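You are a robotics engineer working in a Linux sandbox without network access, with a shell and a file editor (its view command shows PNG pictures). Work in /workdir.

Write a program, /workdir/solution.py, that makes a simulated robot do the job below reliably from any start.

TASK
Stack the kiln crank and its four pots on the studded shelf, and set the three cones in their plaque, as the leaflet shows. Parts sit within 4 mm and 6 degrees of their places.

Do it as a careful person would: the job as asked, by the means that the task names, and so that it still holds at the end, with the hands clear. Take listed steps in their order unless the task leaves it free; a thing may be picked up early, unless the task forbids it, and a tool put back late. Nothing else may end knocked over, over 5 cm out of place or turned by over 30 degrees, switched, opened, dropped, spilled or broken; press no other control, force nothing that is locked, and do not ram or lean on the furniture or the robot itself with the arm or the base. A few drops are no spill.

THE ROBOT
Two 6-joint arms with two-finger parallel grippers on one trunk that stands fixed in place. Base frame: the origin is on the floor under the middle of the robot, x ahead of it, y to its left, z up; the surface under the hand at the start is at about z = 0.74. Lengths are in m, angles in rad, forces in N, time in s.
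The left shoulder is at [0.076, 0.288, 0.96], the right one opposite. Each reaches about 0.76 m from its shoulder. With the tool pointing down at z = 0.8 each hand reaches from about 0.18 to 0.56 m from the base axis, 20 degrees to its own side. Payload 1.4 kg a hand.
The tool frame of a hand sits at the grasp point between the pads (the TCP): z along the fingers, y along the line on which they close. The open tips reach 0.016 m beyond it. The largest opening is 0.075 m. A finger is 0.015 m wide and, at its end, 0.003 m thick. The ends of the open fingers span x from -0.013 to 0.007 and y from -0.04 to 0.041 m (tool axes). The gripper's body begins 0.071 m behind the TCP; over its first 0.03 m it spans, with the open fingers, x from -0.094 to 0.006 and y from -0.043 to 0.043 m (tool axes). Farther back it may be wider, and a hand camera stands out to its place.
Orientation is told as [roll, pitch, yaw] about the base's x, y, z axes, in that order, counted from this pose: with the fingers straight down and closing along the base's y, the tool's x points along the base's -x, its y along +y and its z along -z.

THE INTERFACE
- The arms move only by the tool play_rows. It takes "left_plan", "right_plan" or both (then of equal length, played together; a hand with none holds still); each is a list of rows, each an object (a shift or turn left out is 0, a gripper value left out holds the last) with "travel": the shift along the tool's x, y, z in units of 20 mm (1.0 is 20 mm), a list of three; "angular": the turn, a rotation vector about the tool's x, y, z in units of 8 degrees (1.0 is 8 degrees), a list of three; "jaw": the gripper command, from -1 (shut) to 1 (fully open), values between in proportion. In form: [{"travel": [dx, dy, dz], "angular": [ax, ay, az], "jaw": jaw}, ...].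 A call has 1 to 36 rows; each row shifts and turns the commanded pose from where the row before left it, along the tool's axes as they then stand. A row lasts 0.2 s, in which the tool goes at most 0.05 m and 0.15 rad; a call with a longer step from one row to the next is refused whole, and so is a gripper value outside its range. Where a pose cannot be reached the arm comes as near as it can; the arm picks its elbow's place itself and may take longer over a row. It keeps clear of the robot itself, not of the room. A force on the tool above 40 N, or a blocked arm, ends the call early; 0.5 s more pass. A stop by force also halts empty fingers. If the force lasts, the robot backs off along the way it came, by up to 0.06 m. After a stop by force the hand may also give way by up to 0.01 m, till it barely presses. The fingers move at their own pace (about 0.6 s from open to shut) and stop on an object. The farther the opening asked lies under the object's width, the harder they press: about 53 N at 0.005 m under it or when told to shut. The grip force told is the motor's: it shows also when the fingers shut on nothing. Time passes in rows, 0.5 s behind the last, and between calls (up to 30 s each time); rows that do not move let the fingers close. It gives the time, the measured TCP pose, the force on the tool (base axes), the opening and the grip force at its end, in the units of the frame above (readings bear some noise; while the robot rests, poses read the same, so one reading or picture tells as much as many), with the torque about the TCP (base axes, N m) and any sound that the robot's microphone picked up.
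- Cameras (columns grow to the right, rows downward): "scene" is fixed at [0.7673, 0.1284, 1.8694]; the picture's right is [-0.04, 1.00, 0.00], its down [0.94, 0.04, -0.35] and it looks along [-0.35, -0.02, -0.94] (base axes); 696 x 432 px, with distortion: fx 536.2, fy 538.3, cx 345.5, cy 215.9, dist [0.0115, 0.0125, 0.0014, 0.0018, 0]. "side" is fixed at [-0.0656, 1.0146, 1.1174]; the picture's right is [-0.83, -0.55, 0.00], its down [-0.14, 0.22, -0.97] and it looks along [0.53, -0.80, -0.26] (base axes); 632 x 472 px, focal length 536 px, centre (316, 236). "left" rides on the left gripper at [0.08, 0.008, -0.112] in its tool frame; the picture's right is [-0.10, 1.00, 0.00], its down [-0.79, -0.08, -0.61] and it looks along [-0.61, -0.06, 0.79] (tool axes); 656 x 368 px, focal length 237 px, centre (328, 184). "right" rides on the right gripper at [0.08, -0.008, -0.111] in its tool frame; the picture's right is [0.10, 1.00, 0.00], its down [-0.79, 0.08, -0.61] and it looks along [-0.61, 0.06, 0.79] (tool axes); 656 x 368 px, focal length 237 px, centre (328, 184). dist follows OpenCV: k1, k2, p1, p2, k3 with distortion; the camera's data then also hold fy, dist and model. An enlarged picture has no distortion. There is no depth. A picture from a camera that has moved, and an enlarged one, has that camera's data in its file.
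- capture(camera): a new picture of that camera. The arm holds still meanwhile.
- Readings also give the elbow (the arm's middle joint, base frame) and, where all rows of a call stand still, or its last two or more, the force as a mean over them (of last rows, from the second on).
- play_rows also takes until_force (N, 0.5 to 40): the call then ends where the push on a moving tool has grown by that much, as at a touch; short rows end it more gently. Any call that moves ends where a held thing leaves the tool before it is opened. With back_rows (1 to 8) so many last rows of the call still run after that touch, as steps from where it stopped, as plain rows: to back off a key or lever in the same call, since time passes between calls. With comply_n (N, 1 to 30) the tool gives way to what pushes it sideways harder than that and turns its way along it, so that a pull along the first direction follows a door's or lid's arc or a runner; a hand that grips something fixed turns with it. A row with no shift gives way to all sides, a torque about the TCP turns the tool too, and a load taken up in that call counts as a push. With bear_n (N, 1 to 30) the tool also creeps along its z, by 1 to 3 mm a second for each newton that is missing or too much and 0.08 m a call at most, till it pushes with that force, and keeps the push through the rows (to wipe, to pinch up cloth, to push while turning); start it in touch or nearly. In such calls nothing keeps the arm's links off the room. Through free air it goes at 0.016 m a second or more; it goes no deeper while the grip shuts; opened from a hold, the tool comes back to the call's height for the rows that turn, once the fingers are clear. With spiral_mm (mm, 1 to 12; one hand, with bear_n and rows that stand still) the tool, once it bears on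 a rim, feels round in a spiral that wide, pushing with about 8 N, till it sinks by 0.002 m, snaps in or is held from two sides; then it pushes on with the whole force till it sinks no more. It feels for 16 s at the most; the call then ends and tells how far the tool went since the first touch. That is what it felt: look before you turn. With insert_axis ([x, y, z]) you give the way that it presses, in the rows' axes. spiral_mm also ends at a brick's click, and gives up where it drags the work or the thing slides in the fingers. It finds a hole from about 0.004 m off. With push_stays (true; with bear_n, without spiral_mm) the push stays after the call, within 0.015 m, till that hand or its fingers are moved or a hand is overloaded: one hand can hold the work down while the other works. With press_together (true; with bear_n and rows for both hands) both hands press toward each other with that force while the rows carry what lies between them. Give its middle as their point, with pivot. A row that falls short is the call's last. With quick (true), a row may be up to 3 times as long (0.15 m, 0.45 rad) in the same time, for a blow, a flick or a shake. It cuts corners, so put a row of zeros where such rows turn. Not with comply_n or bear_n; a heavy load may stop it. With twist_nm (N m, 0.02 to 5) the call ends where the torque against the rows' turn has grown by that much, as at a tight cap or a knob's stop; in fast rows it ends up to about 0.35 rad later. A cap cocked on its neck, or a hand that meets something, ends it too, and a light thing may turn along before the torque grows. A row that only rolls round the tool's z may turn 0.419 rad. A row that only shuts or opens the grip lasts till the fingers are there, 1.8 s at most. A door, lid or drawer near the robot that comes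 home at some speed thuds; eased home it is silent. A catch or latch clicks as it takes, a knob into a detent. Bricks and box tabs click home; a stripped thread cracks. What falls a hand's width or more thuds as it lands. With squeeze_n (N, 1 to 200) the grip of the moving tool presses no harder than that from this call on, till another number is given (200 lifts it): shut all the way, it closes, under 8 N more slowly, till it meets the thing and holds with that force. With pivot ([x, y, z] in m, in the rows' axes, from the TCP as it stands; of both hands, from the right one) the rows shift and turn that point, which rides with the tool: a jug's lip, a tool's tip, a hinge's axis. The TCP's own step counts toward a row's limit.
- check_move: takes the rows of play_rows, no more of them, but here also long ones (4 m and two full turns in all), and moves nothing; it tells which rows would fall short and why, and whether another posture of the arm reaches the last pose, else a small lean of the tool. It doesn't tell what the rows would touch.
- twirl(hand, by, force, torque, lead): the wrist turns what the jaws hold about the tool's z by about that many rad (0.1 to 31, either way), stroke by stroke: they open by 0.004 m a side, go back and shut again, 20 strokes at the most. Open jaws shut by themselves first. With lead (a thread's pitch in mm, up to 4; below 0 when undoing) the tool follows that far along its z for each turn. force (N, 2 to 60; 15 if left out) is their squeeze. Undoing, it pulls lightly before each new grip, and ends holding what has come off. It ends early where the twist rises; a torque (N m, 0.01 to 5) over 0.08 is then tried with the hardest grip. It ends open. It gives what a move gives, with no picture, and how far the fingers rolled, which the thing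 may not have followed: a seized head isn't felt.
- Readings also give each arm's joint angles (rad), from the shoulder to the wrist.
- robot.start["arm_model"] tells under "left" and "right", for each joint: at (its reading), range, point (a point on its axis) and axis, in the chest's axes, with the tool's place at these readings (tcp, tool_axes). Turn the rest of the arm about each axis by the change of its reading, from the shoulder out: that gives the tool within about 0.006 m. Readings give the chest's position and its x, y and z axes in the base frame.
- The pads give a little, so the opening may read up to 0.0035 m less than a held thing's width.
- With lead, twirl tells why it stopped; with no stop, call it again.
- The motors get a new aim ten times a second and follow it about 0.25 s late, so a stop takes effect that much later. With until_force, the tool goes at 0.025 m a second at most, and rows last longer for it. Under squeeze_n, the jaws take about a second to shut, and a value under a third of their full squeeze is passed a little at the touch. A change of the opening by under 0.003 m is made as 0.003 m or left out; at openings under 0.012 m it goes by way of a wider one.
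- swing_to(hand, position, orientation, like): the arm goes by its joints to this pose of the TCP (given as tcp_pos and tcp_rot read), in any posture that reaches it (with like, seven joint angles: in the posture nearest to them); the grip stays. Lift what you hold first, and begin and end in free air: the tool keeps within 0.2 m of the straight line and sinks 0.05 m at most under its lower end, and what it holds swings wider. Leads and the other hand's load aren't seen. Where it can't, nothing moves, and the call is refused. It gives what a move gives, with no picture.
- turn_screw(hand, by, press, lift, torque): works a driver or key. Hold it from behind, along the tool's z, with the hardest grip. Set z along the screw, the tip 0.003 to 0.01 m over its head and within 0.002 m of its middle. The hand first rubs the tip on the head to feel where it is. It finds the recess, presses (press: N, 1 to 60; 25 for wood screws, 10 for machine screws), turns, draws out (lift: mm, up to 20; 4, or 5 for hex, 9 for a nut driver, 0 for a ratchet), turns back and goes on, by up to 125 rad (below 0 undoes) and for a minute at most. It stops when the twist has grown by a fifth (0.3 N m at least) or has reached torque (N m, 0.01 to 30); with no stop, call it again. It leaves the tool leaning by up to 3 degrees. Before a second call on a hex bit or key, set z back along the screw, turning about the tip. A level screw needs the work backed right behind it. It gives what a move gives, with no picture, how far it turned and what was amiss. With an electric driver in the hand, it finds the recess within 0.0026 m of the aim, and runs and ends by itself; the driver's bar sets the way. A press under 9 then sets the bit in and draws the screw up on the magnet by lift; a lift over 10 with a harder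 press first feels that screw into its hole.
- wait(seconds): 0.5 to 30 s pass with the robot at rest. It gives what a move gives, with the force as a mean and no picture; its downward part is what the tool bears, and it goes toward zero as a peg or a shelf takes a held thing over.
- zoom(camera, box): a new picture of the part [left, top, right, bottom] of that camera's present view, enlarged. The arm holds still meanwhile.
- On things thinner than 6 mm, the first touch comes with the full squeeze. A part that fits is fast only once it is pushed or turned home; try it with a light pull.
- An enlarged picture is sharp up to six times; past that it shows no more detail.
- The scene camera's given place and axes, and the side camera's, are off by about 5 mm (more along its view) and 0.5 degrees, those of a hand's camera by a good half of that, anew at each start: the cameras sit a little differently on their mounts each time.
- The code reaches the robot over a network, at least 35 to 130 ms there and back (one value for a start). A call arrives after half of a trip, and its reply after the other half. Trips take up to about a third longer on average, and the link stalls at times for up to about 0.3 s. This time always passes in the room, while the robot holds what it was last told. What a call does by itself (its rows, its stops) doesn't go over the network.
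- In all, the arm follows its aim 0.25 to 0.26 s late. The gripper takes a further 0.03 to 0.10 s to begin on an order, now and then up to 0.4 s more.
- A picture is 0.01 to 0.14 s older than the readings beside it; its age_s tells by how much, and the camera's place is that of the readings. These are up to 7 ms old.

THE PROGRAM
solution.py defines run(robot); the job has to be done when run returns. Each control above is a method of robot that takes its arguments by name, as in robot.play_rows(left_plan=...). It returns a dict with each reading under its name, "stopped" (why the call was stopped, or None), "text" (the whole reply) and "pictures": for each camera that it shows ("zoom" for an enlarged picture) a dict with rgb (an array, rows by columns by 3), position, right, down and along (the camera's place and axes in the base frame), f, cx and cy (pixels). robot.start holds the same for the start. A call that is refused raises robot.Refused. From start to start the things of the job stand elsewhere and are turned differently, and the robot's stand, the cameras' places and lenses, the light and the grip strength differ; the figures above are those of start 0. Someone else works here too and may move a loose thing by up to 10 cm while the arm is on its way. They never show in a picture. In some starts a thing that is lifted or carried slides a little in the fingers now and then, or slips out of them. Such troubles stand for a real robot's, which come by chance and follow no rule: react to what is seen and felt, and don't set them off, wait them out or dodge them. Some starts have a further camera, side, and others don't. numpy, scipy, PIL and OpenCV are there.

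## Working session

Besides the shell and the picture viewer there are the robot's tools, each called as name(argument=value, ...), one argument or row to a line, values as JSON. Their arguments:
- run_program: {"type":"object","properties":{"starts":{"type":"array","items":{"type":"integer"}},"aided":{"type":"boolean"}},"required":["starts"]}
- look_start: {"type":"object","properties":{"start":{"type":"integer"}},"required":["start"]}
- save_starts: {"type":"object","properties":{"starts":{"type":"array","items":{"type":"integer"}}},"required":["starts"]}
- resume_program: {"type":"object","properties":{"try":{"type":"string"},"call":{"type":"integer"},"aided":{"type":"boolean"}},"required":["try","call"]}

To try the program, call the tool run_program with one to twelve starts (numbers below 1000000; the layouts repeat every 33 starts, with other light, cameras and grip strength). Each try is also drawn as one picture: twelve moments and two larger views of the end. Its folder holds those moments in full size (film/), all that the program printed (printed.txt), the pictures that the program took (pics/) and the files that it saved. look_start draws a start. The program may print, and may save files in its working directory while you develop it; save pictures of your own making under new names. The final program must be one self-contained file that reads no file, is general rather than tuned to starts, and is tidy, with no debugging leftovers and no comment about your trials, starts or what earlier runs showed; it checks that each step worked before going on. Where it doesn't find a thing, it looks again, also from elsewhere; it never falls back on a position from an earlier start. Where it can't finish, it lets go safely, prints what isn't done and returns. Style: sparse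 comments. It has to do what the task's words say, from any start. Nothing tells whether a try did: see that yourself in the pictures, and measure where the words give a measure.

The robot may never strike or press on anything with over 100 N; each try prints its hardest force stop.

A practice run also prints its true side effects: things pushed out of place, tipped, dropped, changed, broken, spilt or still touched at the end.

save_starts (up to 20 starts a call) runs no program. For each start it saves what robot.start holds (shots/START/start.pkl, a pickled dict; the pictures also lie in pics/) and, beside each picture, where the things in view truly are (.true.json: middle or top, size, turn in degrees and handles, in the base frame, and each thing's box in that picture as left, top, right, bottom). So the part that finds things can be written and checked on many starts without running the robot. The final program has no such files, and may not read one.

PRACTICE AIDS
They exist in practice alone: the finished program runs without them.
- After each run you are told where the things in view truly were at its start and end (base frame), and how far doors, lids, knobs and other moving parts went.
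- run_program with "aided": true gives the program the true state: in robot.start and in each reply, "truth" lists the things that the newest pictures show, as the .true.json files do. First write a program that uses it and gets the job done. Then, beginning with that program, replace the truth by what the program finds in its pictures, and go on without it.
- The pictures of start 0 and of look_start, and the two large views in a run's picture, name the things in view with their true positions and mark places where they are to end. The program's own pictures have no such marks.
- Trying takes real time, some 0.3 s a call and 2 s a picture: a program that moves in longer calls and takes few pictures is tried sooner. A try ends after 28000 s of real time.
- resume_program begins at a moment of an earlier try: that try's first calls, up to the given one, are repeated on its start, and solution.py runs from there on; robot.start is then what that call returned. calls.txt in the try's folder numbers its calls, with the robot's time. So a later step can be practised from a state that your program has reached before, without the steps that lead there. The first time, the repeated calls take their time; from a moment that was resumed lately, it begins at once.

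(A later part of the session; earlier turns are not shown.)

```bash
cd /workdir && cat src/job.py
```

```text
from sight import *
from contextlib import suppress

GUIDES = {'tall': 0.0082, 'short': 0.0084, 'setter': PEG, **dict.fromkeys(CONES, 0.0159 - SOCKET)}
LEVELS = (('blue', 'tall', 0.07), ('pink', 'short', 0.04), ('green', 'short', 0.04))
PLAQUE_AT, EASED = (0, -0.1025, SHELF_TOP), 5
GROPES = (0, -0.0017, 0.0017, 0, -0.0033, 0.0033)  # aims along the line of sight for a part that catches


def sits(body, goal, slack):
    """Whether a body stands in a place."""
    off = body.p - goal.p
    turn = wrap(body.yaw - goal.yaw, PERIODS[body.kind]) if body.kind in PERIODS else 0
    return math.hypot(*off[:2]) < slack and abs(off[2]) < 0.002 and body.lean < 0.08 and abs(turn) < 25 * slack


def leaflet(room, studs, skip):
    """The leaflet's places up to its first unfinished level, each with the part that fills it or None."""
    shelf, steps = room.one('shelf'), []
    if shelf is None:
        return [(Body('shelf', SHAPES['shelf'], TABLE * UP), None)]

    def step(kind, places, R):
        goals = [Body(kind, SHAPES[kind], p, R) for p in places]
        there = [(b, 0.01 if room.over(b, skip) else 0.006) for b in room.all(kind) if b not in skip]
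        parts = [next((b for b, slack in there if sits(b, g, slack)), None) for g in goals]
        steps.extend(zip(goals, parts))
        return all(parts) and parts

    z, hub, pegs = SHELF_TOP, shelf.p, shelf.at(studs)
    for pot, pillar, height in LEVELS:
        potted = step(pot, [toward((hub + shelf.p) / 2, shelf.at(z * UP), 0)], shelf.R)
        pillars = step(pillar, [toward(p, shelf.at(s + z * UP), 0.0006) for p, s in zip(pegs, studs)], shelf.R)
        if not (potted and pillars):
            return steps
        z, pegs = z + height, np.array([b.at(height * UP) for b in pillars])
        turn = sum(np.cross(s, shelf.local(p))[2] for p, s in zip(pegs, studs)) / (3 * RING ** 2)
        setter = step('setter', [toward(pegs.mean(0), shelf.at(z * UP), 0.0004)], shelf.R @ rz(turn))
        if not setter:
            return steps
        z, hub = z + PLATE, setter[0].p
    if step('yellow', [toward((hub + shelf.p) / 2, shelf.at(z * UP), 0)], shelf.R):
        for plaque in step('plaque', [shelf.at(PLAQUE_AT)], shelf.R) or ():
            for kind, at in zip(CONES, SOCKETS['plaque']):
                step(kind, [plaque.at(at)], plaque.R)
    return steps


class Job:
    def __init__(self, robot):
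        self.arms = [Arm(robot, hand) for hand in SIDE]
        self.sight = Sight(robot, self.arms)
        self.room = self.sight.room
        self.robot, self.busy, self.move, self.studs = robot, self.arms[0], None, None
        self.rests, self.unfound, self.shunned, self.placed = {}, {}, [], []
        self.amiss, self.shaken = set(), set()

    def other(self, arm):
        return self.arms[arm is self.arms[0]]

    def park(self, arm):
        """Takes an arm aside, out of the scene camera's way."""
        if arm not in self.rests:
            eye = self.sight.eye.p
            rays = lifted(spots_in(self.room.area, 0.03), TABLE) - eye
            rays /= np.linalg.norm(rays, axis=1)[:, None]

            def shade(q):
                balls = arm.balls(q[None], OPEN)[1][0, 2 * len(PADS) - 3:]
                off = balls[:, :3] - eye
                near = (off ** 2).sum(1) - (rays @ off.T) ** 2 < (balls[:, 3] + 0.015) ** 2
                return near.any(1).mean() + 0.015 * np.linalg.norm(q - arm.q) + 0.1 * arm.pose(q)[0][0]

            self.rests[arm] = sorted((q for q in arm.havens() if q[0] * SIDE[arm.hand] > 0.3), key=shade)
        for q in self.rests[arm]:
            if np.abs(q - arm.q).max() < 0.06:
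                return
            clear = self.room.sweep_gaps(arm, [q], arm.width, None)[1][0] > 0.019
            path = clear and self.room.route(arm, q, self.other(arm), arm.width)
            if path:
                return arm.follow(path)
        raise Trouble(f'the {arm.hand} arm has no way out')

    def travel(self, arm, q):
        """Moves an arm to a posture if there is a free way."""
        self.park(self.other(arm))
        path = self.room.route(arm, q, self.other(arm), arm.width)
        if path:
            self.busy = arm
            arm.follow(path)
        return bool(path)

    def spread(self, arm, width):
        """Brings the empty fingers to an opening, at a place where nothing is in their way."""
        former = arm.width
        for q in [arm.q] + arm.detours(arm.q) + arm.havens():
            clear = self.room.sweep_gaps(arm, [q] * 5, np.linspace(width, former, 5), None)[1].min() > 0.005
            if clear and (q is arm.q or self.travel(arm, q)):
                arm.grip(width)
                if abs(arm.width - width) < 0.004:
                    return
                arm.grip(former)
                break
        raise Trouble(f'the {arm.hand} fingers are not free')

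    def go(self, arm, q, width=None):
        """Brings an arm to a posture, and its empty fingers to an opening."""
        self.park(self.other(arm))
        self.busy = arm
        if width is not None:
            now, then = self.room.sweep_gaps(arm, [q, q], [arm.width, width], None)[1]
            if width < arm.width - 0.002 or now < min(then - 0.002, 0.003):
                self.spread(arm, width)
        if not self.travel(arm, q):
            raise Trouble(f'the {arm.hand} arm has no free way')
        if width is not None and width > arm.width + 0.002:
            arm.grip(width)

    def peer(self, arm, spots, weights):
        """Looks at points from a good place; returns the fit and how well each point was seen."""
        for q, seen in self.sight.vantages(arm, spots, weights)[:6]:
            if self.travel(arm, q):
                return self.sight.look(arm), seen
        return None, np.zeros(len(spots))

    def begin(self):
        """Maps the table and lets each arm find itself in that map."""
        sight, room = self.sight, self.room
        for arm in self.arms[::-1]:
            self.park(arm)
        sight.survey()
        spots = lifted(spots_in(room.area, 0.03), TABLE + 0.02)
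        unseen = np.ones(len(spots))
        for arm in self.arms:
            sight.find_mount(arm)
            good = 0
            for _ in range(7):
                known = np.exp(-(cdist(spots, [b.p for b in room.bodies] + [[9, 9, 9]]) / 0.06) ** 2).sum(1)
                fit, seen = self.peer(arm, spots, unseen * (0.3 + np.minimum(known, 2)))
                unseen *= 1 - (0.8 if fit else 0.4) * seen
                if fit:
                    sight.scan(fit.views[0], list(sight.missing()), blockers=fit.riders)
                    good += 1
                if good == 3:
                    break
            else:
                raise Trouble(f'the {arm.hand} camera shows nothing known')
        room.furnish(room.corner, np.mean([arm.x[PART['base']][:3] for arm in self.arms], 0))

    def review(self):
        """Looks for what is missing, and for what is not where it was."""
        sight, room = self.sight, self.room
        spots = lifted(spots_in(room.area, 0.025), TABLE + 0.02)
        unseen, against = np.ones(len(spots)), {}
        for attempt in range(12):
            if not sight.missing():
                sight.lost = []
            if not sight.suspects and sight.missing() in ({}, self.unfound):
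                return
            suspects = list(sight.suspects)
            if attempt == 0:
                camera, fit = self.busy.hand, sight.look(self.busy)
            elif attempt == 1:
                for arm in (self.busy, self.other(self.busy)):
                    self.park(arm)
                camera, fit = 'scene', sight.overview()
            else:
                hints = [b.p + 0.02 * UP for b in suspects]
                pts = np.vstack([spots] + hints)
                near = np.exp(-(cdist(spots, hints + [b.p for b in sight.lost] + [[9, 9, 9]]) / 0.12) ** 2).sum(1)
                weights = np.r_[unseen * (0.05 + near), [40] * len(hints)]
                arm = max((a for a in self.arms if a.held is None),
                          key=lambda a: weights @ np.exp(-(cdist(pts, [arm_root(a.hand)])[:, 0] / 0.4) ** 2))
                camera, (fit, seen) = arm.hand, self.peer(arm, pts, weights)
                unseen *= 1 - 0.8 * seen[:len(spots)]
            if fit:
                for body in suspects if attempt or fit.support()[0] > 0.4 else ():
                    share, count = fit.support([body])
                    against[body] = against.get(body, 0) + count * (count > 15 and share < 0.4)
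                    if body in sight.suspects and against[body] > 65:
                        sight.lose(body)
                guesses = sight.lost + [goal for goal, part in self.steps() if part is None]
                sight.hunt(camera, fit.views[0], fit.riders, guesses if attempt else [])
        sight.suspects.clear()
        self.unfound = sight.missing()

    def check(self, arm, focus, target=None):
        """A close look that has to agree with the map."""
        fit = self.sight.look(arm, focus, target) or self.sight.look(arm, focus, target)
        if fit is None:
            raise Trouble(f'the {arm.hand} camera does not show what was expected')
        for body in self.sight.suspects:
            if np.linalg.norm(body.p - arm.tool()[0]) < 0.1 + body.shape.radius:
                raise Trouble(f'the {body.kind} is not where it was')
        return fit

    def pick(self, move):
        take, body, planned = move.take, move.body, move.body.copy()
        arm, grasp, up = take.arm, take.grasp, rise_for(body) * UP
        p, R = take.tool_at(body)
        self.go(arm, arm.joints(p + up, R), grasp.openings[0])

        def sight_on():
            body.doubt = standing_doubt(body, 0.002, 0.03)
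            self.check(arm, [body], body)
            if np.linalg.norm(body.p - planned.p) > 0.005 or np.linalg.norm(log(body.R @ planned.R.T)) > 0.2:
                raise Trouble(f'the {body.kind} has shifted')
            return take.tool_at(body)

        p, R = sight_on()
        arm.shift(p + 0.7 * up, R)
        arm.settle(p + 0.7 * up, R, 0.002, 0.005)
        arm.shift(p + 0.005 * UP, R)
        p, R = sight_on()
        arm.settle(p, R, 0.0012, 0.0012)
        arm.grip(0, grasp.squeeze)
        if abs(arm.width - grasp.width + 0.001) > 0.004:
            found = arm.width
            arm.grip(grasp.openings[0])
            raise Trouble(f'the fingers closed to {found:.3f} m on the {body.kind}')
        arm.hold(body)
        arm.centre(rz(take.spin) @ grasp.point, rz(take.spin) @ grasp.poses[1][1][:, 1])
        arm.bearing = True
        self.amiss.discard(body)
        arm.shift(arm.tool()[0] + up, R)
        self.check(arm, [body])

    def place(self, give, seat):
        arm, body, load, planned = give.arm, give.arm.held, give.arm.load, seat().p
        guide, aside = GUIDES.get(body.kind, 0.0) * (body.kind in CONES or not grounded(seat())), np.zeros(3)
        on_pegs = guide > 0 and body.kind == 'setter'

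        def over(height, trim=0.0):
            goal = seat()
            return arm.tool_for(goal.p + height * UP + aside + trim, goal.R @ rz(give.spin))

        def miss():
            return body.p - seat().p - aside

        def sight_on():
            for near in self.room.all(*SOCKETS, *CONES) if body.kind in CONES else ():
                near.doubt = np.maximum(near.doubt, standing_doubt(near, 0.001, 0.01))
            self.check(arm, [body, seat()])
            if np.linalg.norm(arm.load[0] - load[0]) > 0.005 or np.linalg.norm(log(arm.load[1] @ load[1].T)) > 0.1:
                raise Trouble(f'the {body.kind} has slid in the fingers')
            if np.linalg.norm(seat().p - planned) > 0.008:
                raise Trouble(f'the place for the {body.kind} has shifted')

        def sink(height, trim=0.0):
            arm.shift(*over(height, trim), pace=0.15, gain=0)

        def lower(attempt):
            for depth, lag in ((0.009, 0.006),) if on_pegs else ((0.004, 0.0035), (0.006, 0.0035)) if guide else ():
                sink(guide - depth)
                if miss()[2] > guide - depth + lag and (attempt < 3 or body.kind not in PILLARS):
                    return
            sink(0)
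            for depth in (0.001, 0.002) if guide or body.kind in PILLARS else ():
                if miss()[2] > 0.0009:
                    sink(-depth)
            if body.kind not in PILLARS + CONES:
                arm.bearing = False  # the hand would spring up if it let go of a weight
                sink(-0.002 if guide else -0.0007)
            trim = np.zeros(3)
            for _ in range(4 * on_pegs):  # pillars that are pushed aslant would rock once the setter is let go
                if math.hypot(*miss()[:2]) < 0.0007:
                    break
                trim -= 0.8 * miss() * [1, 1, 0]
                sink(-0.002, trim)
            if on_pegs:
                arm.pause(1)

        def leeway(attempt):
            """How far over its place and how far beside it the part may be let go."""
            if not guide:
                return 0.007 if attempt else 0.002, 0.0015 + 0.0004 * attempt
            if on_pegs:
                return min(0.0012 + 0.0004 * attempt, 0.0025), 0.001 + 0.0001 * attempt
            return 0.005 if body.kind in CONES else 0.002, 0.01

        self.go(arm, arm.joints(*over(RISE)))
        sight_on()
        hover, jams = guide + (0.006 if body.kind == 'plaque' else 0.003), 0
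        for attempt in range(6):
            aside = unit((body.p - arm.eye().p) * [1, 1, 0]) * GROPES[jams] * (not on_pegs)
            arm.shift(*over(hover + 0.006))
            sight_on()
            loaded = arm.droop
            rest = arm.settle(*over(hover), 0.0007 if body.kind in CONES else 0.001, 0.0015, arm.load[0])[2]
            if rest < -0.009:
                arm.droop = loaded
                raise Trouble(f'something holds the {body.kind} up')
            loaded = arm.droop if rest > -0.0025 else loaded
            lower(attempt)
            high, wide = leeway(attempt)
            if miss()[2] < high and math.hypot(*miss()[:2]) < wide:
                break
            jams += guide > 0
            arm.droop, arm.bearing = loaded, True
        else:
            raise Trouble(f'the {body.kind} does not go home')
        if on_pegs:
            arm.grip(0, EASED)  # it sinks flat in a loose grip; let go with a jolt, it would shake the stack apart
        body.p[2], body.R = seat().p[2], levelled(body)
        arm.release(give.grasp.openings[1])
        body.doubt = standing_doubt(body, 0.0015, 0.02)
        self.placed.append(body)
        p, R = arm.tool()
        arm.shift(p + RISE * UP, R)
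        self.check(arm, [body], body)

    def steps(self):
        shelf = self.room.one('shelf')
        if shelf is not None and self.studs is None:
            self.studs = sorted(STUDS, key=lambda s: -shelf.at(s)[0])
        return leaflet(self.room, self.studs, [*self.sight.carried(), *self.amiss])

    def loose(self):
        """The placed parts that no peg or socket holds, each with whether it seems well within its tolerance."""
        found = {}
        for goal, part in self.steps():
            if part is not None and part.kind in (*POTS, 'plaque'):
                hemmed = (part not in self.placed[-1:]) + (len(self.room.over(part)) > 1)
                slack = 0.002 + 0.0004 * self.placed.count(part) + 0.0006 * hemmed
                found[part] = sits(part, goal, min(slack, 0.0036))
        return found

    def inspect(self, part):
        """Measures a placed part from close by; one that two looks find off its place is marked to be set anew."""
        spots, against = part.at(part.shape.corners * [1.1, 1.1, 0.95] + 0.002 * UP), 0

        def lookouts():
            if np.linalg.norm(self.busy.tool()[0] - part.p) < 0.12:
                yield self.busy
            found = [(seen.mean(), arm, q) for arm in self.arms for q, seen in self.sight.vantages(arm, spots, np.ones(len(spots)))]
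            for _, arm, q in sorted(found, key=lambda f: -f[0])[:12:3]:
                if self.travel(arm, q):
                    yield arm

        for arm in lookouts():
            part.doubt = standing_doubt(part, 0.002, 0.03)
            fit = self.sight.look(arm, [part], part)
            share, count = fit.support([part]) if fit else (0, 0)
            if count > 60:
                if share > 0.5 and self.loose().get(part):
                    return
                against += 1
                if against == 2:
                    return self.amiss.add(part)

    def refuges(self, body, near):
        """Places on the table near a point for the held part, turned as it was to be set down or as it was taken."""
        def far(spots):
            return 3 * np.linalg.norm(spots - near, axis=1)

        ends = [self.move.goal, self.move.origin]
        for like in sorted(ends if self.move.setbacks < 2 else ends[::-1], key=grounded, reverse=True):
            yield from free_spots(self.room, body, far, levelled(like))

    def deliver(self, arm, index):
        """Sets the held part in its place in the leaflet, or else on the table to be taken anew."""
        body, move, goal = arm.held, self.move, self.steps()[index][0]
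        grasp = move.take.grasp.as_held(arm.load)
        home = move.goal if grounded(move.goal) else move.origin

        def seat():
            now = self.steps()
            if len(now) <= index:
                raise Trouble('the stack has come apart')
            return now[index][0]

        def options():
            if home is move.origin and goal.kind == body.kind and move.setbacks < 3:
                yield seat
            for spot in self.refuges(body, home.at(body.shape.height / 2 * UP)):
                yield lambda: self.room.socketed(spot)

        for option in options():
            for give in stances(self.room, arm, option(), [grasp], RISE, [body], True, 0.0).values():
                if option is seat and body.kind in ('setter', 'yellow'):
                    self.shaken.update(b for b in self.loose() if body.kind == 'yellow' or not self.room.over(b, [body]))
                return self.place(give, option)
        raise Trouble(f'there is no place for the {body.kind}')

    def advance(self):
        """Takes or sets one part toward the leaflet's next open place; returns False when there is none."""
        room, shelf = self.room, self.room.one('shelf')
        if shelf is None:
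            raise Trouble('the shelf was not found')
        holder = next((arm for arm in self.arms if arm.held is not None), None)
        for part, good in self.loose().items() if holder is None else ():
            if not good or part in self.shaken:
                self.shaken.discard(part)
                self.inspect(part)
        steps = self.steps()
        index = next((k for k, (_, part) in enumerate(steps) if part is None), None)
        if index is None:
            return False
        if holder:
            self.deliver(holder, index)
            return True
        goal, seated = steps[index][0], [part for _, part in steps]
        strays = [b for b in room.over(shelf) if b not in seated and b.kind not in ('plaque', *CONES)]
        top = max(strays, key=lambda b: b.p[2], default=None)
        fallen = [b for b in room.all(*FALLEN_GRASPS) if b.lean > FALLEN]
        bodies = [b for b in room.all(goal.kind) if b not in seated + fallen and not (b in self.amiss and room.over(b))]
        cones = [cone for b in room.all(goal.kind) for cone in room.cones_in(b)]
        aside = cones or [top] * (top not in [None] + bodies + fallen) + fallen
        self.move = next(filter(None, (plan_aside(room, self.arms, b) for b in aside)), None)
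        if self.move is None and bodies and not cones:
            self.move = plan_move(room, self.arms, bodies, goal, self.shunned, self.placed)
        if self.move is None:
            self.placed, self.amiss = [*self.amiss, *self.placed], set()
            raise Trouble(f'no arm can bring a {goal.kind} part to its place')
        self.pick(self.move)
        return True

    def recover(self):
        """After a setback: finds out what the hands hold, and lifts the busy one clear."""
        reply, self.unfound = self.robot.wait(seconds=1.5), {}
        for arm in self.arms:
            arm.read(reply)
            if arm.held is not None and arm.width < EMPTY:
                self.sight.lose(arm.held)
                arm.held = None
        if self.move is not None:
            self.move.setbacks += 1
            self.shunned = self.shunned[-3:] + [self.move.take]
        arm = self.busy
        p, R = arm.tool()
        for height in (0.08, 0.06, 0.04, 0.025) if p[2] < TABLE + 0.26 else ():
            path = arm.rough_joints(p + np.linspace(0, height, 7)[:, None] * UP, R)
            if within(path, 0.02).all():
                gaps = self.room.sweep_gaps(arm, path, arm.width, self.other(arm))[1]
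                if gaps.min() > min(gaps[0] - 0.002, 0.002):
                    return arm.shift(p + height * UP, R)

    def confirm(self):
        """A last look from above, with the hands clear."""
        for arm in (self.busy, self.other(self.busy)):
            self.park(arm)
        self.sight.overview()
        self.review()
        return self.unfinished() is None

    def unfinished(self):
        """The kind of the first part that is not in its place."""
        return next((goal.kind for goal, part in self.steps() if part is None), None)

    def work(self):
        """Goes on till the job is done, or till setbacks pile up with no headway."""
        begun, troubled, setbacks, furthest = False, False, 0, 0
        for _ in range(160):
            try:
                if troubled:
                    troubled = False
                    self.recover()
                if not begun:
                    self.begin()
                    begun = True
                self.review()
                if not self.advance() and self.confirm():
                    return
                seated = sum(part is not None for _, part in self.steps())
                setbacks, furthest = setbacks * (seated <= furthest), max(furthest, seated)
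            except Trouble as trouble:
                print('Setback:', trouble)
                troubled, setbacks = True, setbacks + 1
                if setbacks > 10:
                    return

    def let_go(self, arm):
        """Leaves what a hand still holds on the nearest clear spot, or else on whatever lies below."""
        body = arm.held
        grasp = self.move.take.grasp.as_held(arm.load)
        for spot in self.refuges(body, body.p):
            for give in stances(self.room, arm, spot, [grasp], RISE, [body], True, 0.0).values():
                with suppress(Trouble):
                    self.place(give, lambda: self.room.socketed(spot))
                if arm.held is None:
                    return
        with suppress(Trouble):
            p, R = arm.tool()
            arm.shift(p - (lowest(body) - TABLE) * UP, R, pace=0.15, until_force=6)
        arm.release(grasp.openings[0])

    def finish(self):
        """Empties the hands and takes them clear."""
        for arm in (self.busy, self.other(self.busy)):
            with suppress(Trouble):
                if arm.held is not None:
                    self.let_go(arm)
            with suppress(Trouble):
                self.park(arm)


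def run(robot):
    job = Job(robot)
    job.work()
    job.finish()
    kind = job.unfinished()
    print(f'Not done: the {kind} part is not in its place, nor what follows it in the leaflet.' if kind else 'Done.')
```

```bash
cd /workdir && cat build.py; cat mk.sh; cat src/plan.py
```

```text
# concatenates src/*.py into one file
import re,sys,ast
MODS='kin shapes vision find arm room plan sight job'.split()
HEAD='''"""Stacks the kiln crank and its pots on the shelf, and sets the cones in their plaque.

Edge models of the parts are fitted to the pictures. The fits keep a map of the table up to date and teach each arm
where its hand truly is; the next step always follows from what the map shows to be unfinished."""
import copy
import heapq
import math
from contextlib import suppress
from itertools import permutations, product

import cv2
import numpy as np
from scipy.spatial import ConvexHull
from scipy.spatial.distance import cdist
from scipy.spatial.transform import Rotation
'''
TITLES={'kin':'Kinematics','shapes':'Shapes of the parts','vision':'Fitting shapes to pictures','find':'Finding parts','arm':'The arms','room':'Obstacles and routes','plan':'Grasps and carries','sight':'Keeping the map','job':'The job'}
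out=HEAD
for m in MODS:
    s=open(f'src/{m}.py').read()
    for l in re.findall(r'^(?:import|from) .*$',s,re.M):
        assert l.split()[1] in MODS or l in HEAD,(m,l)
    s=re.sub(r'^(import|from) .*\n','',s,flags=re.M).strip('\n')
    out+=f'\n\n# {TITLES[m]}\n\n'+('\n' if s.startswith(('def ','class ')) else '')+s+'\n'
tree=ast.parse(out); names=[]
for n in tree.body:
    if isinstance(n,(ast.FunctionDef,ast.ClassDef)): names.append(n.name)
    if isinstance(n,ast.Assign): names+=[x.id for t in n.targets for x in ast.walk(t) if isinstance(x,ast.Name)]
print('dups',{n for n in names if names.count(n)>1})
defs=names+[f.name for n in tree.body if isinstance(n,ast.ClassDef) for f in n.body if isinstance(f,ast.FunctionDef) and f.name[0]!='_']
print('unused',[n for n in defs if len(re.findall(r'\b%s\b'%n,out))<2])
print('long lines',sum(len(l)>130 for l in out.split('\n')),'lines',out.count('\n'))
open(sys.argv[1] if len(sys.argv)>1 else 'solution.py','w').write(out)
#!/bin/bash
# mk.sh [RUN CALL]: dev stub
if [ -n "$1" ]; then R=",resume=('$1',$2)"; fi
printf "import sys; sys.path.insert(0,'/workdir')\nimport dev\ndef run(robot): dev.main(robot$R)\n" > /workdir/solution.py
from room import *

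WIDTHS = {'blue': 0.0535, 'pink': 0.0555, 'green': 0.0555, 'yellow': 0.0555, 'tall': 0.0246, 'short': 0.0246,
          'setter': 0.022, 'plaque': 0.03, **dict.fromkeys(CONES, 0.0095)}
SQUEEZES = {'setter': 45, 'plaque': 50, **dict.fromkeys(POTS + PILLARS, 30), **dict.fromkeys(CONES, 20)}
TILTS = np.radians([-40, -30, -20, -10, 0, 10, 20, 28, 35, 41, 46, 50, 54, 59, 65])
REGRASP, RISE = 2.5, 0.032
FLAT, OVER = rx(math.pi / 2), rx(math.pi)
TIPS = np.array([[0.006, 0, 0.0163], [-0.007, 0, 0.0155], [-0.013, 0, 0.01]])


class Grasp:
    """The tool's pose in a part's frame, with the pad's point put on the part's point.

    A hand that leans sideways to take a part rights it between the pads, so it gives it without that lean."""

    def __init__(self, kind, point, yaw, tilt, floor, cost=0.0, pad=(-0.002, 0, 0.004), width=None, room=0.018, lean=0.0):
        R, self.point = tool_rot(yaw, tilt), np.array(point, float)
        p = self.point - R @ pad
        p[2] = max(p[2], floor - (TIPS @ R[2]).min())
        turn = exp(lean * rz(yaw)[:, 0])
        self.poses = [(self.point + turn @ (p - self.point) + 0.018 * abs(lean) * UP, turn @ R), (p, R)]
        self.width, self.squeeze = width or WIDTHS[kind], SQUEEZES[kind]
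        self.openings = [min(self.width + room, OPEN), self.width + 0.009]
        self.cost = cost + 0.6 * min((tilt - 0.2) ** 2, 1) + 15 * abs(lean)

    def as_held(self, load):
        """This grasp as the part truly lies in the hand."""
        grasp = copy.copy(self)
        grasp.poses = [(-load[0] @ load[1], load[1].T)] * 2
        return grasp


def grasps_for(kind):
    out = []
    for t in TILTS:
        if kind in POTS:
            z = {'blue': 0.038, 'yellow': 0.0235}.get(kind, 0.017)
            out += [Grasp(kind, (0, 0, z), 0, t, 0.005, cost, room=room) for room, cost in ((0.02, 0), (0.011, 0.8))]
        elif kind in PILLARS:
            body = barrel(kind)
            out += [Grasp(kind, (0, 0, body - 0.014), 0, t, 0.005, cost, room=room) for room, cost in ((0.02, 0), (0.011, 0.8))]
            out.append(Grasp(kind, (0, 0, body + 0.009), 0, t, body + 0.002, 2.5, (-0.001, 0, 0.009), 0.0108))
        elif kind == 'setter':
            out += [Grasp(kind, (0, 0.044, 0.006), yaw, t, 0.002, cost, (-0.002, 0, 0.011))
                    for yaw, cost in ((-math.pi / 2, 0), (math.pi / 2, 0.2))]
            out.append(Grasp(kind, (0, RING, 0.006), -math.pi / 2, t, 0.002, 4, (-0.002, 0, 0.011), 0.0306))
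        elif kind == 'plaque':
            out += [Grasp(kind, (x, 0, 0.009), yaw, t, 0.0035, 2500 * x * x, (-0.002, 0, 0.009), room=0.013, lean=lean)
                    for yaw in (0, math.pi) for x in (-0.028, -0.014, 0, 0.014, 0.028) for lean in (0, -0.22, 0.22)]
        else:
            out += [Grasp(kind, (0, -0.0015, z), yaw, t, 0.016, cost, room=0.012)
                    for yaw in (0, math.pi) for z, cost in ((0.032, 0), (0.042, 0.4))]
    return out


def fallen_grasps_for(kind):
    """Grasps from all sides for a round part, near the fingers' ends."""
    levels = {'tall': (0.03, 0.056), 'short': (0.018, 0.029), 'blue': (0.02, 0.038), 'yellow': (0.0235,)}.get(kind, (0.015,))
    tilts = np.radians([30, 38, 45, 52, 59, 66, 78, 90, 102, 114, 122, 130, 138, 146, 160, 175])
    return [Grasp(kind, (0, 0, z), 0, side * t, -1, cost, (-0.001, 0, 0.0095), room=room) for z in levels for t in tilts
            for side in (1, -1) for room, cost in ((0.02, 0), (0.011, 0.8))]


GRASPS = {kind: grasps_for(kind) for kind in WIDTHS}
FALLEN_GRASPS = {kind: fallen_grasps_for(kind) for kind in POTS + PILLARS}


def levelled(body):
    """The nearest way for a part to rest on a level: upright, lying or upside down."""
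    if body.lean < FALLEN:
        return rz(body.yaw)
    return rz(math.atan2(body.R[0, 2], -body.R[1, 2])) @ FLAT if body.lean < math.pi - FALLEN else OVER


def spins_of(body):
    """Turns about a part's own axis that leave it looking the same."""
    return np.arange(0, 2 * math.pi - 0.01, PERIODS.get(body.kind, math.pi / 12))


class Stance:
    """One arm's pose at a part that stands somewhere, for one grasp."""

    def __init__(self, arm, body, grasp, spin, p, R, cost):
        self.arm, self.body, self.grasp, self.spin, self.p, self.R, self.cost = arm, body, grasp, spin, p, R, cost

    def tool_at(self, body):
        return body.at(self.p), body.R @ self.R


def strain(q):
    """How awkward postures are."""
    tight = np.maximum(0.3 - np.minimum(q - LOW, HIGH - q), 0) / 0.2
    straight = np.maximum(0.9 - q[..., 2] + BEND, 0) / 0.4
    return (tight ** 2).sum(-1) + straight ** 2 + straight ** 6 + 0.5 * q[..., 4] ** 2 + 0.12 * q[..., 5] ** 2


def stances(room, arm, body, grasps, rise, skip, giving=False, spare=1.0):
    """For each grasp the best stance at a part, from which the hand can also rise that far."""
    if not grasps:
        return {}
    spins, heights = spins_of(body), np.linspace(0, rise, 2 + int(rise / 0.025))
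    which, spin = (a.ravel() for a in np.meshgrid(np.arange(len(grasps)), spins))
    places, axes = (np.array([g.poses[giving][k] for g in grasps])[which] for k in (0, 1))
    places, axes = (rz(spin) @ places[..., None])[..., 0], rz(spin) @ axes
    p, R = body.at(places), body.R @ axes
    q = arm.rough_joints(p + heights[:, None, None] * UP, R)
    left = np.flatnonzero(within(q, 0.02 + 0.03 * spare).all(0) & (np.abs(R[:, 2, 1]) < 0.55))
    cost, crowding, widths = strain(q).max(0), np.zeros(len(p)), np.array([g.openings[giving] for g in grasps])[which]
    for level in q:
        if len(left) == 0:
            return {}
        balls = arm.balls(level[left], widths[left])[1]
        gaps = np.vstack([room.gaps(balls, skip), own_gap(arm.hand, balls)])
        crowding[left] = np.maximum(crowding[left], ((np.maximum(0.012 - gaps, 0) / 0.006) ** 2).sum(0))
        left = left[(gaps.min(0) > 0.0012 * spare) & ((balls[..., 2] - balls[..., 3]).min(1) > TABLE)]
        left = left[np.argsort((cost + crowding)[left])]
        left = left[np.tril(which[left] == which[left, None]).sum(1) <= 5]
    return {grasps[which[k]]: Stance(arm, body, grasps[which[k]], spin[k], places[k], axes[k], cost[k] + crowding[k])
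            for k in left[::-1]}


class Move:
    """One carry of a part by one arm."""

    def __init__(self, take, give):
        self.body, self.take, self.give, self.goal = take.body, take, give, give.body
        self.cost, self.origin, self.setbacks = take.cost + give.cost + take.grasp.cost, take.body.copy(), 0


def cheapest(options):
    return min(filter(None, options), key=lambda o: o.cost, default=None)


def best_move(takes, gives):
    return cheapest(Move(takes[g], gives[g]) for g in takes if g in gives)


def rise_for(body):
    """How far a part is lifted before it is carried off."""
    return 0.03 if body.kind in ('setter', 'plaque') else 0.04


def free_spots(room, body, toward, R):
    """Clear places on the table for a part that is turned like this, the handiest first, each in several turns."""
    if body.kind in CONES:
        return [body.copy(p, rack.R) for rack in room.all('rack') for p in room.free_sockets(rack, [body])]
    corners = body.shape.corners @ R.T
    middle = body.shape.height / 2 * R[:, 2] * [1, 1, 0] + corners[:, 2].min() * UP
    radius = np.hypot(*(corners - middle)[:, :2].T).max()
    period = PERIODS.get(body.kind, 0.1) if R[2, 2] > 0.9 else 2 * math.pi
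    turns = sorted(wrap(np.arange(0, period - 0.01, math.pi / 4)), key=abs)
    spots = lifted(spots_in(room.area, 0.0125), TABLE)
    spots = spots[room.on_table(spots, radius + 0.018)]
    rim = np.vstack([np.zeros(2), polygon(radius, 10), polygon(radius / 2, 5)])
    spare = np.zeros(len(spots))
    for extra in (0.012, 0.024, 0.036):
        balls = np.dstack([spots[:, None] + lifted(rim, 0.008), np.full((len(spots), len(rim)), extra)])
        spare += room.gaps(balls, [body]).min(0) > 0
    chosen = []
    for k in np.argsort(toward(spots) - 0.03 * spare):
        if spare[k] and len(chosen) < 14 and all(np.linalg.norm(spots[k] - c) > 0.035 for c in chosen):
            chosen.append(spots[k])
    return [body.copy(p - rz(turn) @ middle, rz(turn) @ R) for p in chosen for turn in turns]


def awkward(*arms, reach=0.35):
    """A measure of how far spots lie from the arms' easiest reach."""
    return lambda spots: np.max([np.abs(cdist(spots[:, :2], [arm_root(a.hand)[:2]])[:, 0] - reach) for a in arms], 0)


def plan_aside(room, arms, body):
    """The next carry that brings a part to stand on the table; a fallen one may first be laid down another way."""
    fallen = body.lean > FALLEN
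    grasps, ends = (FALLEN_GRASPS if fallen else GRASPS).get(body.kind), {arm: {} for arm in arms}
    takes = {arm: stances(room, arm, body, grasps, rise_for(body), [body]) for arm in arms}
    if not any(takes.values()):
        return None
    for arm in arms:
        for spot in free_spots(room, body, awkward(arm, reach=0.4), np.eye(3)):
            for grasp, give in stances(room, arm, spot, grasps if fallen else list(takes[arm]), 0.04, [body], True).items():
                ends[arm][grasp] = cheapest([ends[arm].get(grasp), give])
    best = cheapest(best_move(takes[arm], ends[arm]) for arm in arms)
    total = best.cost if best else np.inf
    for arm in (a for a in arms if fallen and takes[a]):
        for spot in free_spots(room, body, awkward(arm), FLAT):
            if total < 2 * REGRASP + 2:
                return best
            put = best_move(takes[arm], stances(room, arm, spot, list(takes[arm]), 0.04, [body], True))
            again = put and cheapest(best_move(stances(room, a, spot, list(ends[a]), 0.04, [body]), ends[a]) for a in arms)
            if again and put.cost + again.cost + 2 * REGRASP < total:
                best, total = put, put.cost + again.cost + 2 * REGRASP
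    return best


def plan_move(room, arms, bodies, goal, shunned, placed):
    """The next carry that brings one of these like parts to a goal: straight there, or to a spot on the table."""
    kind = bodies[0].kind
    there = [b for b in bodies if np.linalg.norm(b.p - goal.p) < 0.03]
    gives = {a: stances(room, a, goal, GRASPS[kind], RISE, there, True) for a in arms}
    takes = {(b, a): stances(room, a, b, GRASPS[kind], rise_for(b), [b]) for b in there or bodies for a in arms}
    for (b, a), take in takes.items():
        for grasp, stance in take.items():
            stance.cost += sum(0.7 * (b is s.body) + 0.5 * (a is s.arm) + 1.5 * (grasp is s.grasp) for s in shunned)
    best = cheapest(best_move(take, gives[a]) for (_, a), take in takes.items())
    ends = {a: min(s.cost + s.grasp.cost for s in give.values()) for a, give in gives.items() if give}
    starts = {key: min(s.cost + s.grasp.cost for s in take.values()) for key, take in takes.items() if take}
    if not ends or not starts:
        return best
    last = min(ends, key=ends.get)
    body, first = min(starts, key=lambda key: starts[key] + 0.3 * (key[1] is not last))
    toll = REGRASP * (1 + placed.count(body))
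    least, total = starts[body, first] + ends[last] + toll, best.cost if best else np.inf
    for spot in free_spots(room, body, awkward(first, last), rz(body.yaw)) if least < total else ():
        again = best_move(stances(room, last, spot, list(gives[last]), 0.04, [body]), gives[last])
        if again and starts[body, first] + again.cost + toll < total:
            take = takes[body, first]
            put = best_move(take, stances(room, first, spot, list(take), 0.04, [body], True))
            if put and put.cost + again.cost + toll < total:
                best, total = put, put.cost + again.cost + toll
        if total < least + 1.0:
            break
    return best
```

```bash
cd /workdir && cat src/sight.py
```

```text
from plan import *
from itertools import permutations, product

SURE = 0.55
FLOOR = doubt_of(0.0004, 0.0003, 0.004, 0.004)
PLAY = np.array([0.0012, 0.0006, 0.0004, 0.008, 0.008, 0.025])  # how a held part may lie off its grip
CONE_PLAY = np.array([0.0003, 0.0015, 0.0004, 0.015, 0.04, 0.008])
SLIDES = grid((0.018, 0.001), 0, 0, 0, 0, (0.45, 0.03))
FAR_SLIDES = grid((0.03, 0.0015), (0.012, 0.002), 0, 0, 0, (0.9, 0.05))
LOST = 0.015
UPRIGHT = (0.0, np.eye(3))
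RESTS = {
    'setter': [UPRIGHT],
    'plaque': [UPRIGHT, (0.015, FLAT), (0.015, FLAT.T), (0.0159, OVER)],
    **{k: [UPRIGHT, (SHAPES[k].radius, FLAT)] for k in PILLARS},
    **{k: [UPRIGHT, (SHAPES[k].radius, FLAT), (SHAPES[k].height, OVER)] for k in POTS},
    **dict.fromkeys(CONES, [UPRIGHT, (0.0043, rx(-math.pi / 2 - 0.04))]),
}


def zoom_box(lens, middle, times):
    """The box of an enlarged picture round a pixel."""
    size = lens[2]
    half = size / times / 2
    middle = np.clip(middle, half, size - half)
    return [int(round(v)) for v in np.r_[middle - half, middle + half]]


def pixels_in(lens, eye, pts):
    c = (pts - eye.p) @ eye.R
    return lens[1] + lens[0] * c[..., :2] / np.maximum(c[..., 2:], 1e-3)


def toward(p, ideal, reach):
    """A point moved a little toward where it would ideally be."""
    off = (ideal - p) * [1, 1, 0]
    return np.r_[(p + off * min(1, reach / (np.linalg.norm(off) + 1e-9)))[:2], ideal[2]]


def blur_of(root):
    """The doubt of a camera's direction."""
    return np.linalg.norm(root[3:], axis=1).max()


def grip_twists(arm):
    """Twists of the held body: shifts downward, outward and across the pads, and turns about those ways."""
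    p, R = arm.tool()
    out = unit(np.cross(R[:, 1], UP))
    ways = np.c_[np.cross(R[:, 1], out), out, R[:, 1]]
    return np.block([[ways, np.cross(ways.T, arm.held.p - p).T], [np.zeros((3, 3)), ways]])


class Sight:
    """Keeps the room's bodies and the arms' faults in step with the cameras."""

    def __init__(self, robot, arms):
        self.robot, self.arms, self.scene = robot, arms, robot.start['pictures']['scene']
        self.eye = eye_of(self.scene)
        self.room = Room(find_corner(View(self.scene, self.eye)))
        self.lenses = {'scene': lens_of(self.scene), **{arm.hand: arm.lens for arm in arms}}
        self.suspects, self.refound, self.lost = set(), set(), []

    def picture(self, camera, box=None):
        if box is None:
            return self.robot.capture(camera=camera)['pictures'][camera]
        return self.robot.zoom(camera=camera, box=box)['pictures']['zoom']

    def steady_picture(self, arm):
        """A picture from a hand's camera, taken once the arm has stopped creeping."""
        for _ in range(3):
            picture, (p, R) = self.picture(arm.hand), fk(arm.hand, arm.q)
            if np.linalg.norm(p + R @ arm.camera[0] - picture['position']) < 0.002:
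                break
            arm.pause(1)
        return picture

    def mosaic(self):
        """The table in the scene camera, pieced together from enlarged pictures."""
        lens, area = self.lenses['scene'], self.room.area + [-0.03, 0.03]
        spots = spots_in(area, 0.02)
        uv = pixels_in(lens, self.eye, np.vstack([lifted(spots, TABLE), lifted(spots, TABLE + 0.09)]))
        uv = uv[((uv > 0) & (uv < lens[2])).all(1)]
        times = float(np.clip((self.eye.p[2] - TABLE) / lens[0] / 0.0009, 1.5, 6))
        low, span, tile = uv.min(0), np.ptp(uv, axis=0), lens[2] / times * 0.9
        f, centre = lens[0] * times, (lens[1] - low) * times
        rgb = np.zeros((int(span[1] * times), int(span[0] * times), 3), np.uint8)
        for cell in np.unique((uv - low) // tile, axis=0):
            part = self.picture('scene', zoom_box(lens, low + (cell + 0.5) * tile, times))
            k = f / part['f']
            M = np.c_[k * np.eye(2), centre - 0.5 - k * (np.array([part['cx'], part['cy']]) - 0.5)]
            cv2.warpAffine(np.ascontiguousarray(part['rgb'][:, :, :3]), M, rgb.shape[1::-1], rgb, cv2.INTER_LINEAR,
                           cv2.BORDER_TRANSPARENT)
        return View({'rgb': rgb, 'f': f, 'cx': centre[0], 'cy': centre[1]}, self.eye)

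    def survey(self):
        """The first map, from the scene camera."""
        view = self.mosaic()
        for kinds, least in ((('shelf', 'setter'), 0.35), (COUNTS, SURE)):
            self.room.bodies = []
            self.scan(view, kinds, least)
            loose = {b: spread_of(standing_doubt(b, 0.02, 0.05)) for b in self.room.bodies}
            Fit([view], self.room.bodies, loose, spread_of(doubt_of(0.002, 0.012, 0.008, 0.002))).settle()
        self.room.furnish(find_corner(view), np.zeros(3))

    def carried(self):
        return [arm.held for arm in self.arms]

    def missing(self):
        counts = {**COUNTS, **dict.fromkeys(CONES, 1)}
        return {kind: n - len(self.room.all(kind)) for kind, n in counts.items() if n > len(self.room.all(kind))}

    def admit(self, body):
        body.doubt = standing_doubt(body, 0.002, 0.03)
        self.room.bodies.append(body)

    def suspect(self, bodies):
        """Marks bodies as maybe gone; one with a stack on it cannot be."""
        self.suspects.update(b for b in bodies if b.kind in SOCKETS or not self.room.over(b, self.carried()))

    def lose(self, body):
        for gone in [body] + self.room.cones_in(body, self.carried()):
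            self.room.bodies.remove(gone)
            self.suspects.discard(gone)
            self.lost.append(gone)

    def overview(self):
        """The scene camera's view, lined up with the map; marks the bodies that it doesn't show."""
        view, bodies = self.mosaic(), self.room.bodies
        fit = Fit([view], bodies, {b: spread_of(b.doubt) for b in bodies}, spread_of(doubt_of(0.002, 0.004, 0.003, 0.002)))
        fit.settle()
        self.suspect(b for b in bodies for share, count in [fit.support([b])] if share < 0.25 and count > 20)
        return fit

    def close_up(self, camera, view, body):
        """An enlarged view of a body, from where another view was taken."""
        lens = self.lenses[camera]
        uv = pixels_in(lens, view.eye, body.at(body.shape.corners))
        times = float(np.clip((lens[2] / (1.8 * np.ptp(uv, axis=0) + 16)).min(), 1.6, 5))
        return View(self.picture(camera, zoom_box(lens, (uv.min(0) + uv.max(0)) / 2, times)), view.eye, view.table_tint())

    def sightings(self, view, kind, others, count, near=None):
        """Sightings of a kind in any way that it can rest, on the table or on the stack; best first, as (score, body)."""
        room, found = self.room, []
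        levels = [(b.p[2] + top, b.p[:2, None] + [-r, r]) for base, top, r in (('shelf', SHELF_TOP, 0.15), ('setter', PLATE, 0.06))
                  for b in room.all(base)]
        for (z, area), (height, R) in product([(TABLE, room.area)] + levels, RESTS[kind]):
            area = area if near is None else np.clip(near[:2, None] + [-0.11, 0.11], area[:, :1], area[:, 1:])
            found += search(view, kind, area, others, count, Body(kind, SHAPES[kind], (z + height) * UP, R))
        return sorted((f for f in found if room.bears(f[1])), key=lambda f: -f[0])

    def hunt(self, camera, view, blockers, guesses):
        """Adds the missing bodies that a view shows, at a guess or anywhere, if an enlarged picture bears them out."""
        self.scan(view, [kind for kind in self.missing() if kind in ('shelf', 'rack', *CONES)], blockers=blockers)
        for kind, count in self.missing().items():
            others = self.room.bodies + list(blockers)
            likely = [b.copy() for b in guesses if b.kind == kind and self.room.bears(b) and not clashes(b, others)]
            leads = [(judge(view, b, others, 0.004), b) for b in likely]
            leads += self.sightings(view, kind, others, count)[:count + 2] if kind in RESTS else []
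            for score, lead in leads:
                others = self.room.bodies + list(blockers)
                if score > SURE - 0.1 and kind in self.missing() and not clashes(lead, others):
                    close = self.close_up(camera, view, lead)
                    rivals = self.sightings(close, kind, others, 1, lead.p) if kind in RESTS else []
                    score, body = max([(judge(close, lead, others, 0.003), lead)] + rivals, key=lambda f: f[0])
                    if score > SURE:
                        self.admit(body)
                        self.refound.add(body)

    def scan(self, view, kinds, least=SURE, blockers=()):
        """Adds the missing bodies of these kinds that a view shows."""
        room = self.room
        for kind in kinds:
            count = self.missing().get(kind, 0)
            if count and kind not in CONES:
                for score, body in search(view, kind, room.area, room.bodies + list(blockers), count)[:count]:
                    if score > least:
                        self.admit(body)
        for holder in room.all(*SOCKETS) if set(kinds) & {*CONES, *SOCKETS} else ():
            self.scan_cones(view, holder, blockers)

    def scan_cones(self, view, holder, blockers):
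        """Tells the cones in a holder by colour, and which way round a rack stands."""
        room, kinds, options = self.room, [k for k in CONES if k in self.missing()], []
        unsure = holder.kind == 'rack' and not room.cones_in(holder)
        for turn in (0, math.pi)[:1 + unsure] if kinds and holder.lean < 0.1 else ():
            turned = holder.copy(R=holder.R @ rz(turn))
            free = room.free_sockets(turned)
            order = max(permutations(free + [None] * (len(kinds) - len(free)), len(kinds)), key=lambda ps: sum(
                likeness(view, k, p + PROBES[k]).mean() for k, p in zip(kinds, ps) if p is not None))
            cones = [Body(k, SHAPES[k], p, turned.R) for k, p in zip(kinds, order) if p is not None]
            scores = [judge(view, b, room.bodies + cones + list(blockers), 0.003, 0.1) for b in cones]
            options.append((sum(scores), turned.R, [b for b, score in zip(cones, scores) if score > 0.4]))
        _, R, cones = max(options, key=lambda o: o[0], default=(0, None, []))
        for body in cones:
            holder.R = R
            self.admit(room.socketed(body))

    def find_mount(self, arm):
        """Learns how the hand camera sits from the fingers' edges."""
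        eye = Eye(*arm.lens_pose())
        view = View(self.picture(arm.hand, zoom_box(arm.lens, arm.lens[1], 2)), eye)
        eye.p = eye.p + UP
        root = np.diag(SIZES[PART['mount']])
        fit = Fit([view], [Body('fingers', make_finger_edges(arm.width), UP)], {}, root, gap=2)
        fit.sweep(eye, grid((0.01, 0.001), (0.007, 0.001), (0.01, 0.001), 0, 0, 0), 4)
        if fit.settle((6, 5, 4, 3, 2, 2)).support()[0] < 0.4:
            return False
        arm.learn(np.eye(len(arm.x))[PART['mount']], root, fit.twist(eye), fit.covariance(eye))
        return True

    def align(self, arm, view, root):
        """Fits the map and what the hand holds to a view from the hand's camera."""
        arm.carry()
        eye, held, (p, R) = view.eye, arm.held, arm.tool()
        riders = [Body('gripper', make_gripper(arm.width), p, R)]
        bodies = [b for b in self.room.bodies if np.linalg.norm(b.p - eye.p) < 0.55]
        loose = {b: spread_of(b.doubt) for b in bodies}
        if held is not None:
            loose[held] = grip_twists(arm) * (CONE_PLAY if held.kind in CONES else PLAY)
            riders.append(held)
        fit = Fit([view], bodies, loose, root, riders[:1], riders, gap=3)
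        if held is not None:
            fit.anchor(held, p + R @ arm.gripped[0], R @ arm.gripped[1])
        if blur_of(root) > LOST:
            fit.sweep(eye, grid(0, 0, 0, *[(0.12, 0.02)] * 3), 6)
            fit.sweep(eye, grid(*[(0.024, 0.012)] * 2, (0.012, 0.012), *[(0.04, 0.02)] * 3), 5)
        if blur_of(root) > 0.006:
            fit.sweep(eye, grid(*[(0.006, 0.006)] * 3, *[(0.03, 0.01)] * 3), 3)
        return fit.settle((6, 5, 4, 3, 2))

    def chase(self, fit, body, cones, wanted):
        """Tries a standing body, with the cones in it, a little way off if it is wanted or fits badly."""
        share, count = fit.support([body])
        turn = (0.3, min(0.1, 0.0015 / body.shape.radius)) if body.doubt[5] else 0
        twists = grid(*[(0.026 if body.kind in POTS else 0.012, 0.0012)] * 2, 0, 0, 0, turn)
        if wanted:
            fit.leap(body, twists, 0.06, along=cones)
        elif share < 0.45 and count > 30:
            fit.leap(body, twists, 0.25 if count > 60 else 0.4, spread_of(standing_doubt(body, 0.002, 0.03)), cones)

    def flip(self, fit, holder, cones, wanted):
        """Tries a holder on the table the other way round, with each of its cones in its own socket."""
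        share, count = fit.support(cones)
        if holder.lean < 0.1 and grounded(holder) and (share < 0.8 if wanted else share < 0.6 and count > 25):
            shifts = {holder: np.zeros(3), **dict.fromkeys(cones, holder.R @ [0, -0.004, 0])}
            misfit = 1 - fit.support(shifts)[0]
            fit.attempt({b: np.r_[shift, math.pi * UP] for b, shift in shifts.items()}, max(0.3 * misfit, 0.04))

    def upend(self, fit, body):
        """Tries a round part that may have fallen the other end up."""
        return fit.attempt({body: np.r_[barrel(body.kind) * body.R[:, 2], math.pi * body.R[:, 1]]}, 0.05)

    def follow_slide(self, fit, arm):
        """Tries the held part at other places in the fingers; returns whether it lies at one."""
        held, (p, R), ways = arm.held, arm.tool(), grip_twists(arm)
        slid = fit.leap(held, SLIDES @ ways.T, 0.1)
        if fit.support([held])[0] < 0.45:
            slid |= fit.leap(held, FAR_SLIDES @ ways.T, 0.2)
        if held in self.refound and held.kind in POTS + PILLARS:
            slid |= self.upend(fit, held)
        if held.kind in CONES and fit.support([held])[0] < 0.82:
            slid |= fit.attempt({held: np.r_[2 * R[:, 1] * ((p - held.p) @ R[:, 1]), math.pi * held.R[:, 2]]}, 0.1)
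        return slid

    def look(self, arm, focus=(), target=None):
        """Corrects the arm, what it holds and the bodies in view from its camera; a focus is also seen enlarged."""
        picture, held = self.steady_picture(arm), arm.held
        eye, root, J = arm.expect()
        cones = {b: self.room.cones_in(b, [held]) for b in self.room.bodies if b is not held}
        seated = sum(cones.values(), [])
        fit = self.align(arm, View(picture, eye), root)
        standing = [b for b in fit.bodies if b is not held]
        near = [b for b in standing if b not in seated and np.linalg.norm(b.p - eye.p) < 0.28 and blur_of(root) < LOST]
        for body in near:
            self.chase(fit, body, cones[body], target in (body, *cones[body]))
        if focus:
            uv = pixels_in(arm.lens, eye, np.vstack([b.at(b.shape.corners) for b in focus]))
            times = float(np.clip((arm.lens[2] / (np.ptp(uv, axis=0) + 16)).min(), 1.6, 4))
            box = zoom_box(arm.lens, (uv.min(0) + uv.max(0)) / 2, times)
            fit.views.append(View(self.picture(arm.hand, box), eye))
            fit.again((6, 4, 3, 2))
        for body in (b for b in near if b.kind in SOCKETS):
            self.flip(fit, body, cones[body], target in (body, *cones[body]))
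        if target in self.refound and (target.kind in POTS or target.kind in PILLARS and target.lean > FALLEN):
            self.upend(fit, target)
        slid = held is not None and self.follow_slide(fit, arm)
        astray = [b for b in standing for share, count in [fit.support([b])]
                  if share < 0.35 and count > 30 and np.linalg.norm(b.p - eye.p) < 0.4]
        if astray:
            fit.without(astray)
        share, count = fit.support([b for b in standing if b not in astray])
        proven = share >= 0.5 and count >= 60 * (1 + len(astray))
        if not proven and (blur_of(root) > LOST or len(astray) > 2 or (count >= 60 and share < 0.45)):
            fit.undo()
            self.suspect(astray if blur_of(root) < LOST else ())
            return None
        arm.learn(J, root, fit.twist(eye), fit.covariance(eye))
        if held is not None:
            arm.hold(held, slid)
        self.suspect(astray)
        for body in standing:
            share, count = fit.support([body])
            if share > 0.55 and count > 15:
                self.suspects.discard(body)
                body.doubt = np.maximum(np.sqrt(np.diag(fit.covariance(body))), FLOOR) * (body.doubt > 0)
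        for cone in seated:  # it has little play in its socket
            home = self.room.socketed(cone)
            turn = wrap(cone.yaw - home.yaw, PERIODS[cone.kind])
            cone.p, cone.R = toward(home.p, cone.p, 0.0005), rz(cone.yaw - turn + np.clip(turn, -0.03, 0.03))
        return fit

    def vantages(self, arm, spots, weights):
        """Postures from which the hand camera sees most of these points, best first, with what each one sees."""
        az, r, z, tilt, roll = (a.ravel() for a in np.meshgrid(
            np.arange(-1.4, 1.5, 0.2), (0.16, 0.23, 0.3, 0.38, 0.46), (0.88, 0.94, 1.01), (-0.3, 0.0, 0.3), (-0.9, 0.0, 0.9)))
        R = rz(az) @ ry(-tilt) @ rz(roll) @ R0
        p = arm_root(arm.hand) * [1, 1, 0] + np.c_[r * np.cos(az), r * np.sin(az), z]
        q = arm.rough_joints(p, R)
        usable = within(q, 0.1)
        p, R, q = p[usable], R[usable], q[usable]
        at, axes = arm.lens_pose()
        c = (spots - (p + R @ at)[:, None]) @ (R @ axes)
        uv = arm.lens[1] + arm.lens[0] * c[..., :2] / np.maximum(c[..., 2:], 1e-3)
        far = np.linalg.norm(c, axis=2)
        seen = ((uv > 25) & (uv < arm.lens[2] - 25)).all(2) * np.clip((0.55 - far) / 0.25, 0, 1)
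        found, blocks = [], [b for b in self.room.bodies if b.p[2] > TABLE + 0.01]
        best = np.argsort(-seen @ weights)[:120]
        best = best[self.room.sweep_gaps(arm, q[best], arm.width, None)[1] > 0.018][:25] if len(best) else best
        for k in best:
            gripper = Body('gripper', make_gripper(arm.width), p[k], R[k])
            found.append((q[k], seen[k] * ~hidden(Eye(p[k] + R[k] @ at, R[k] @ axes), spots, blocks + [gripper])))
        return sorted(found, key=lambda f: -f[1] @ weights)
```

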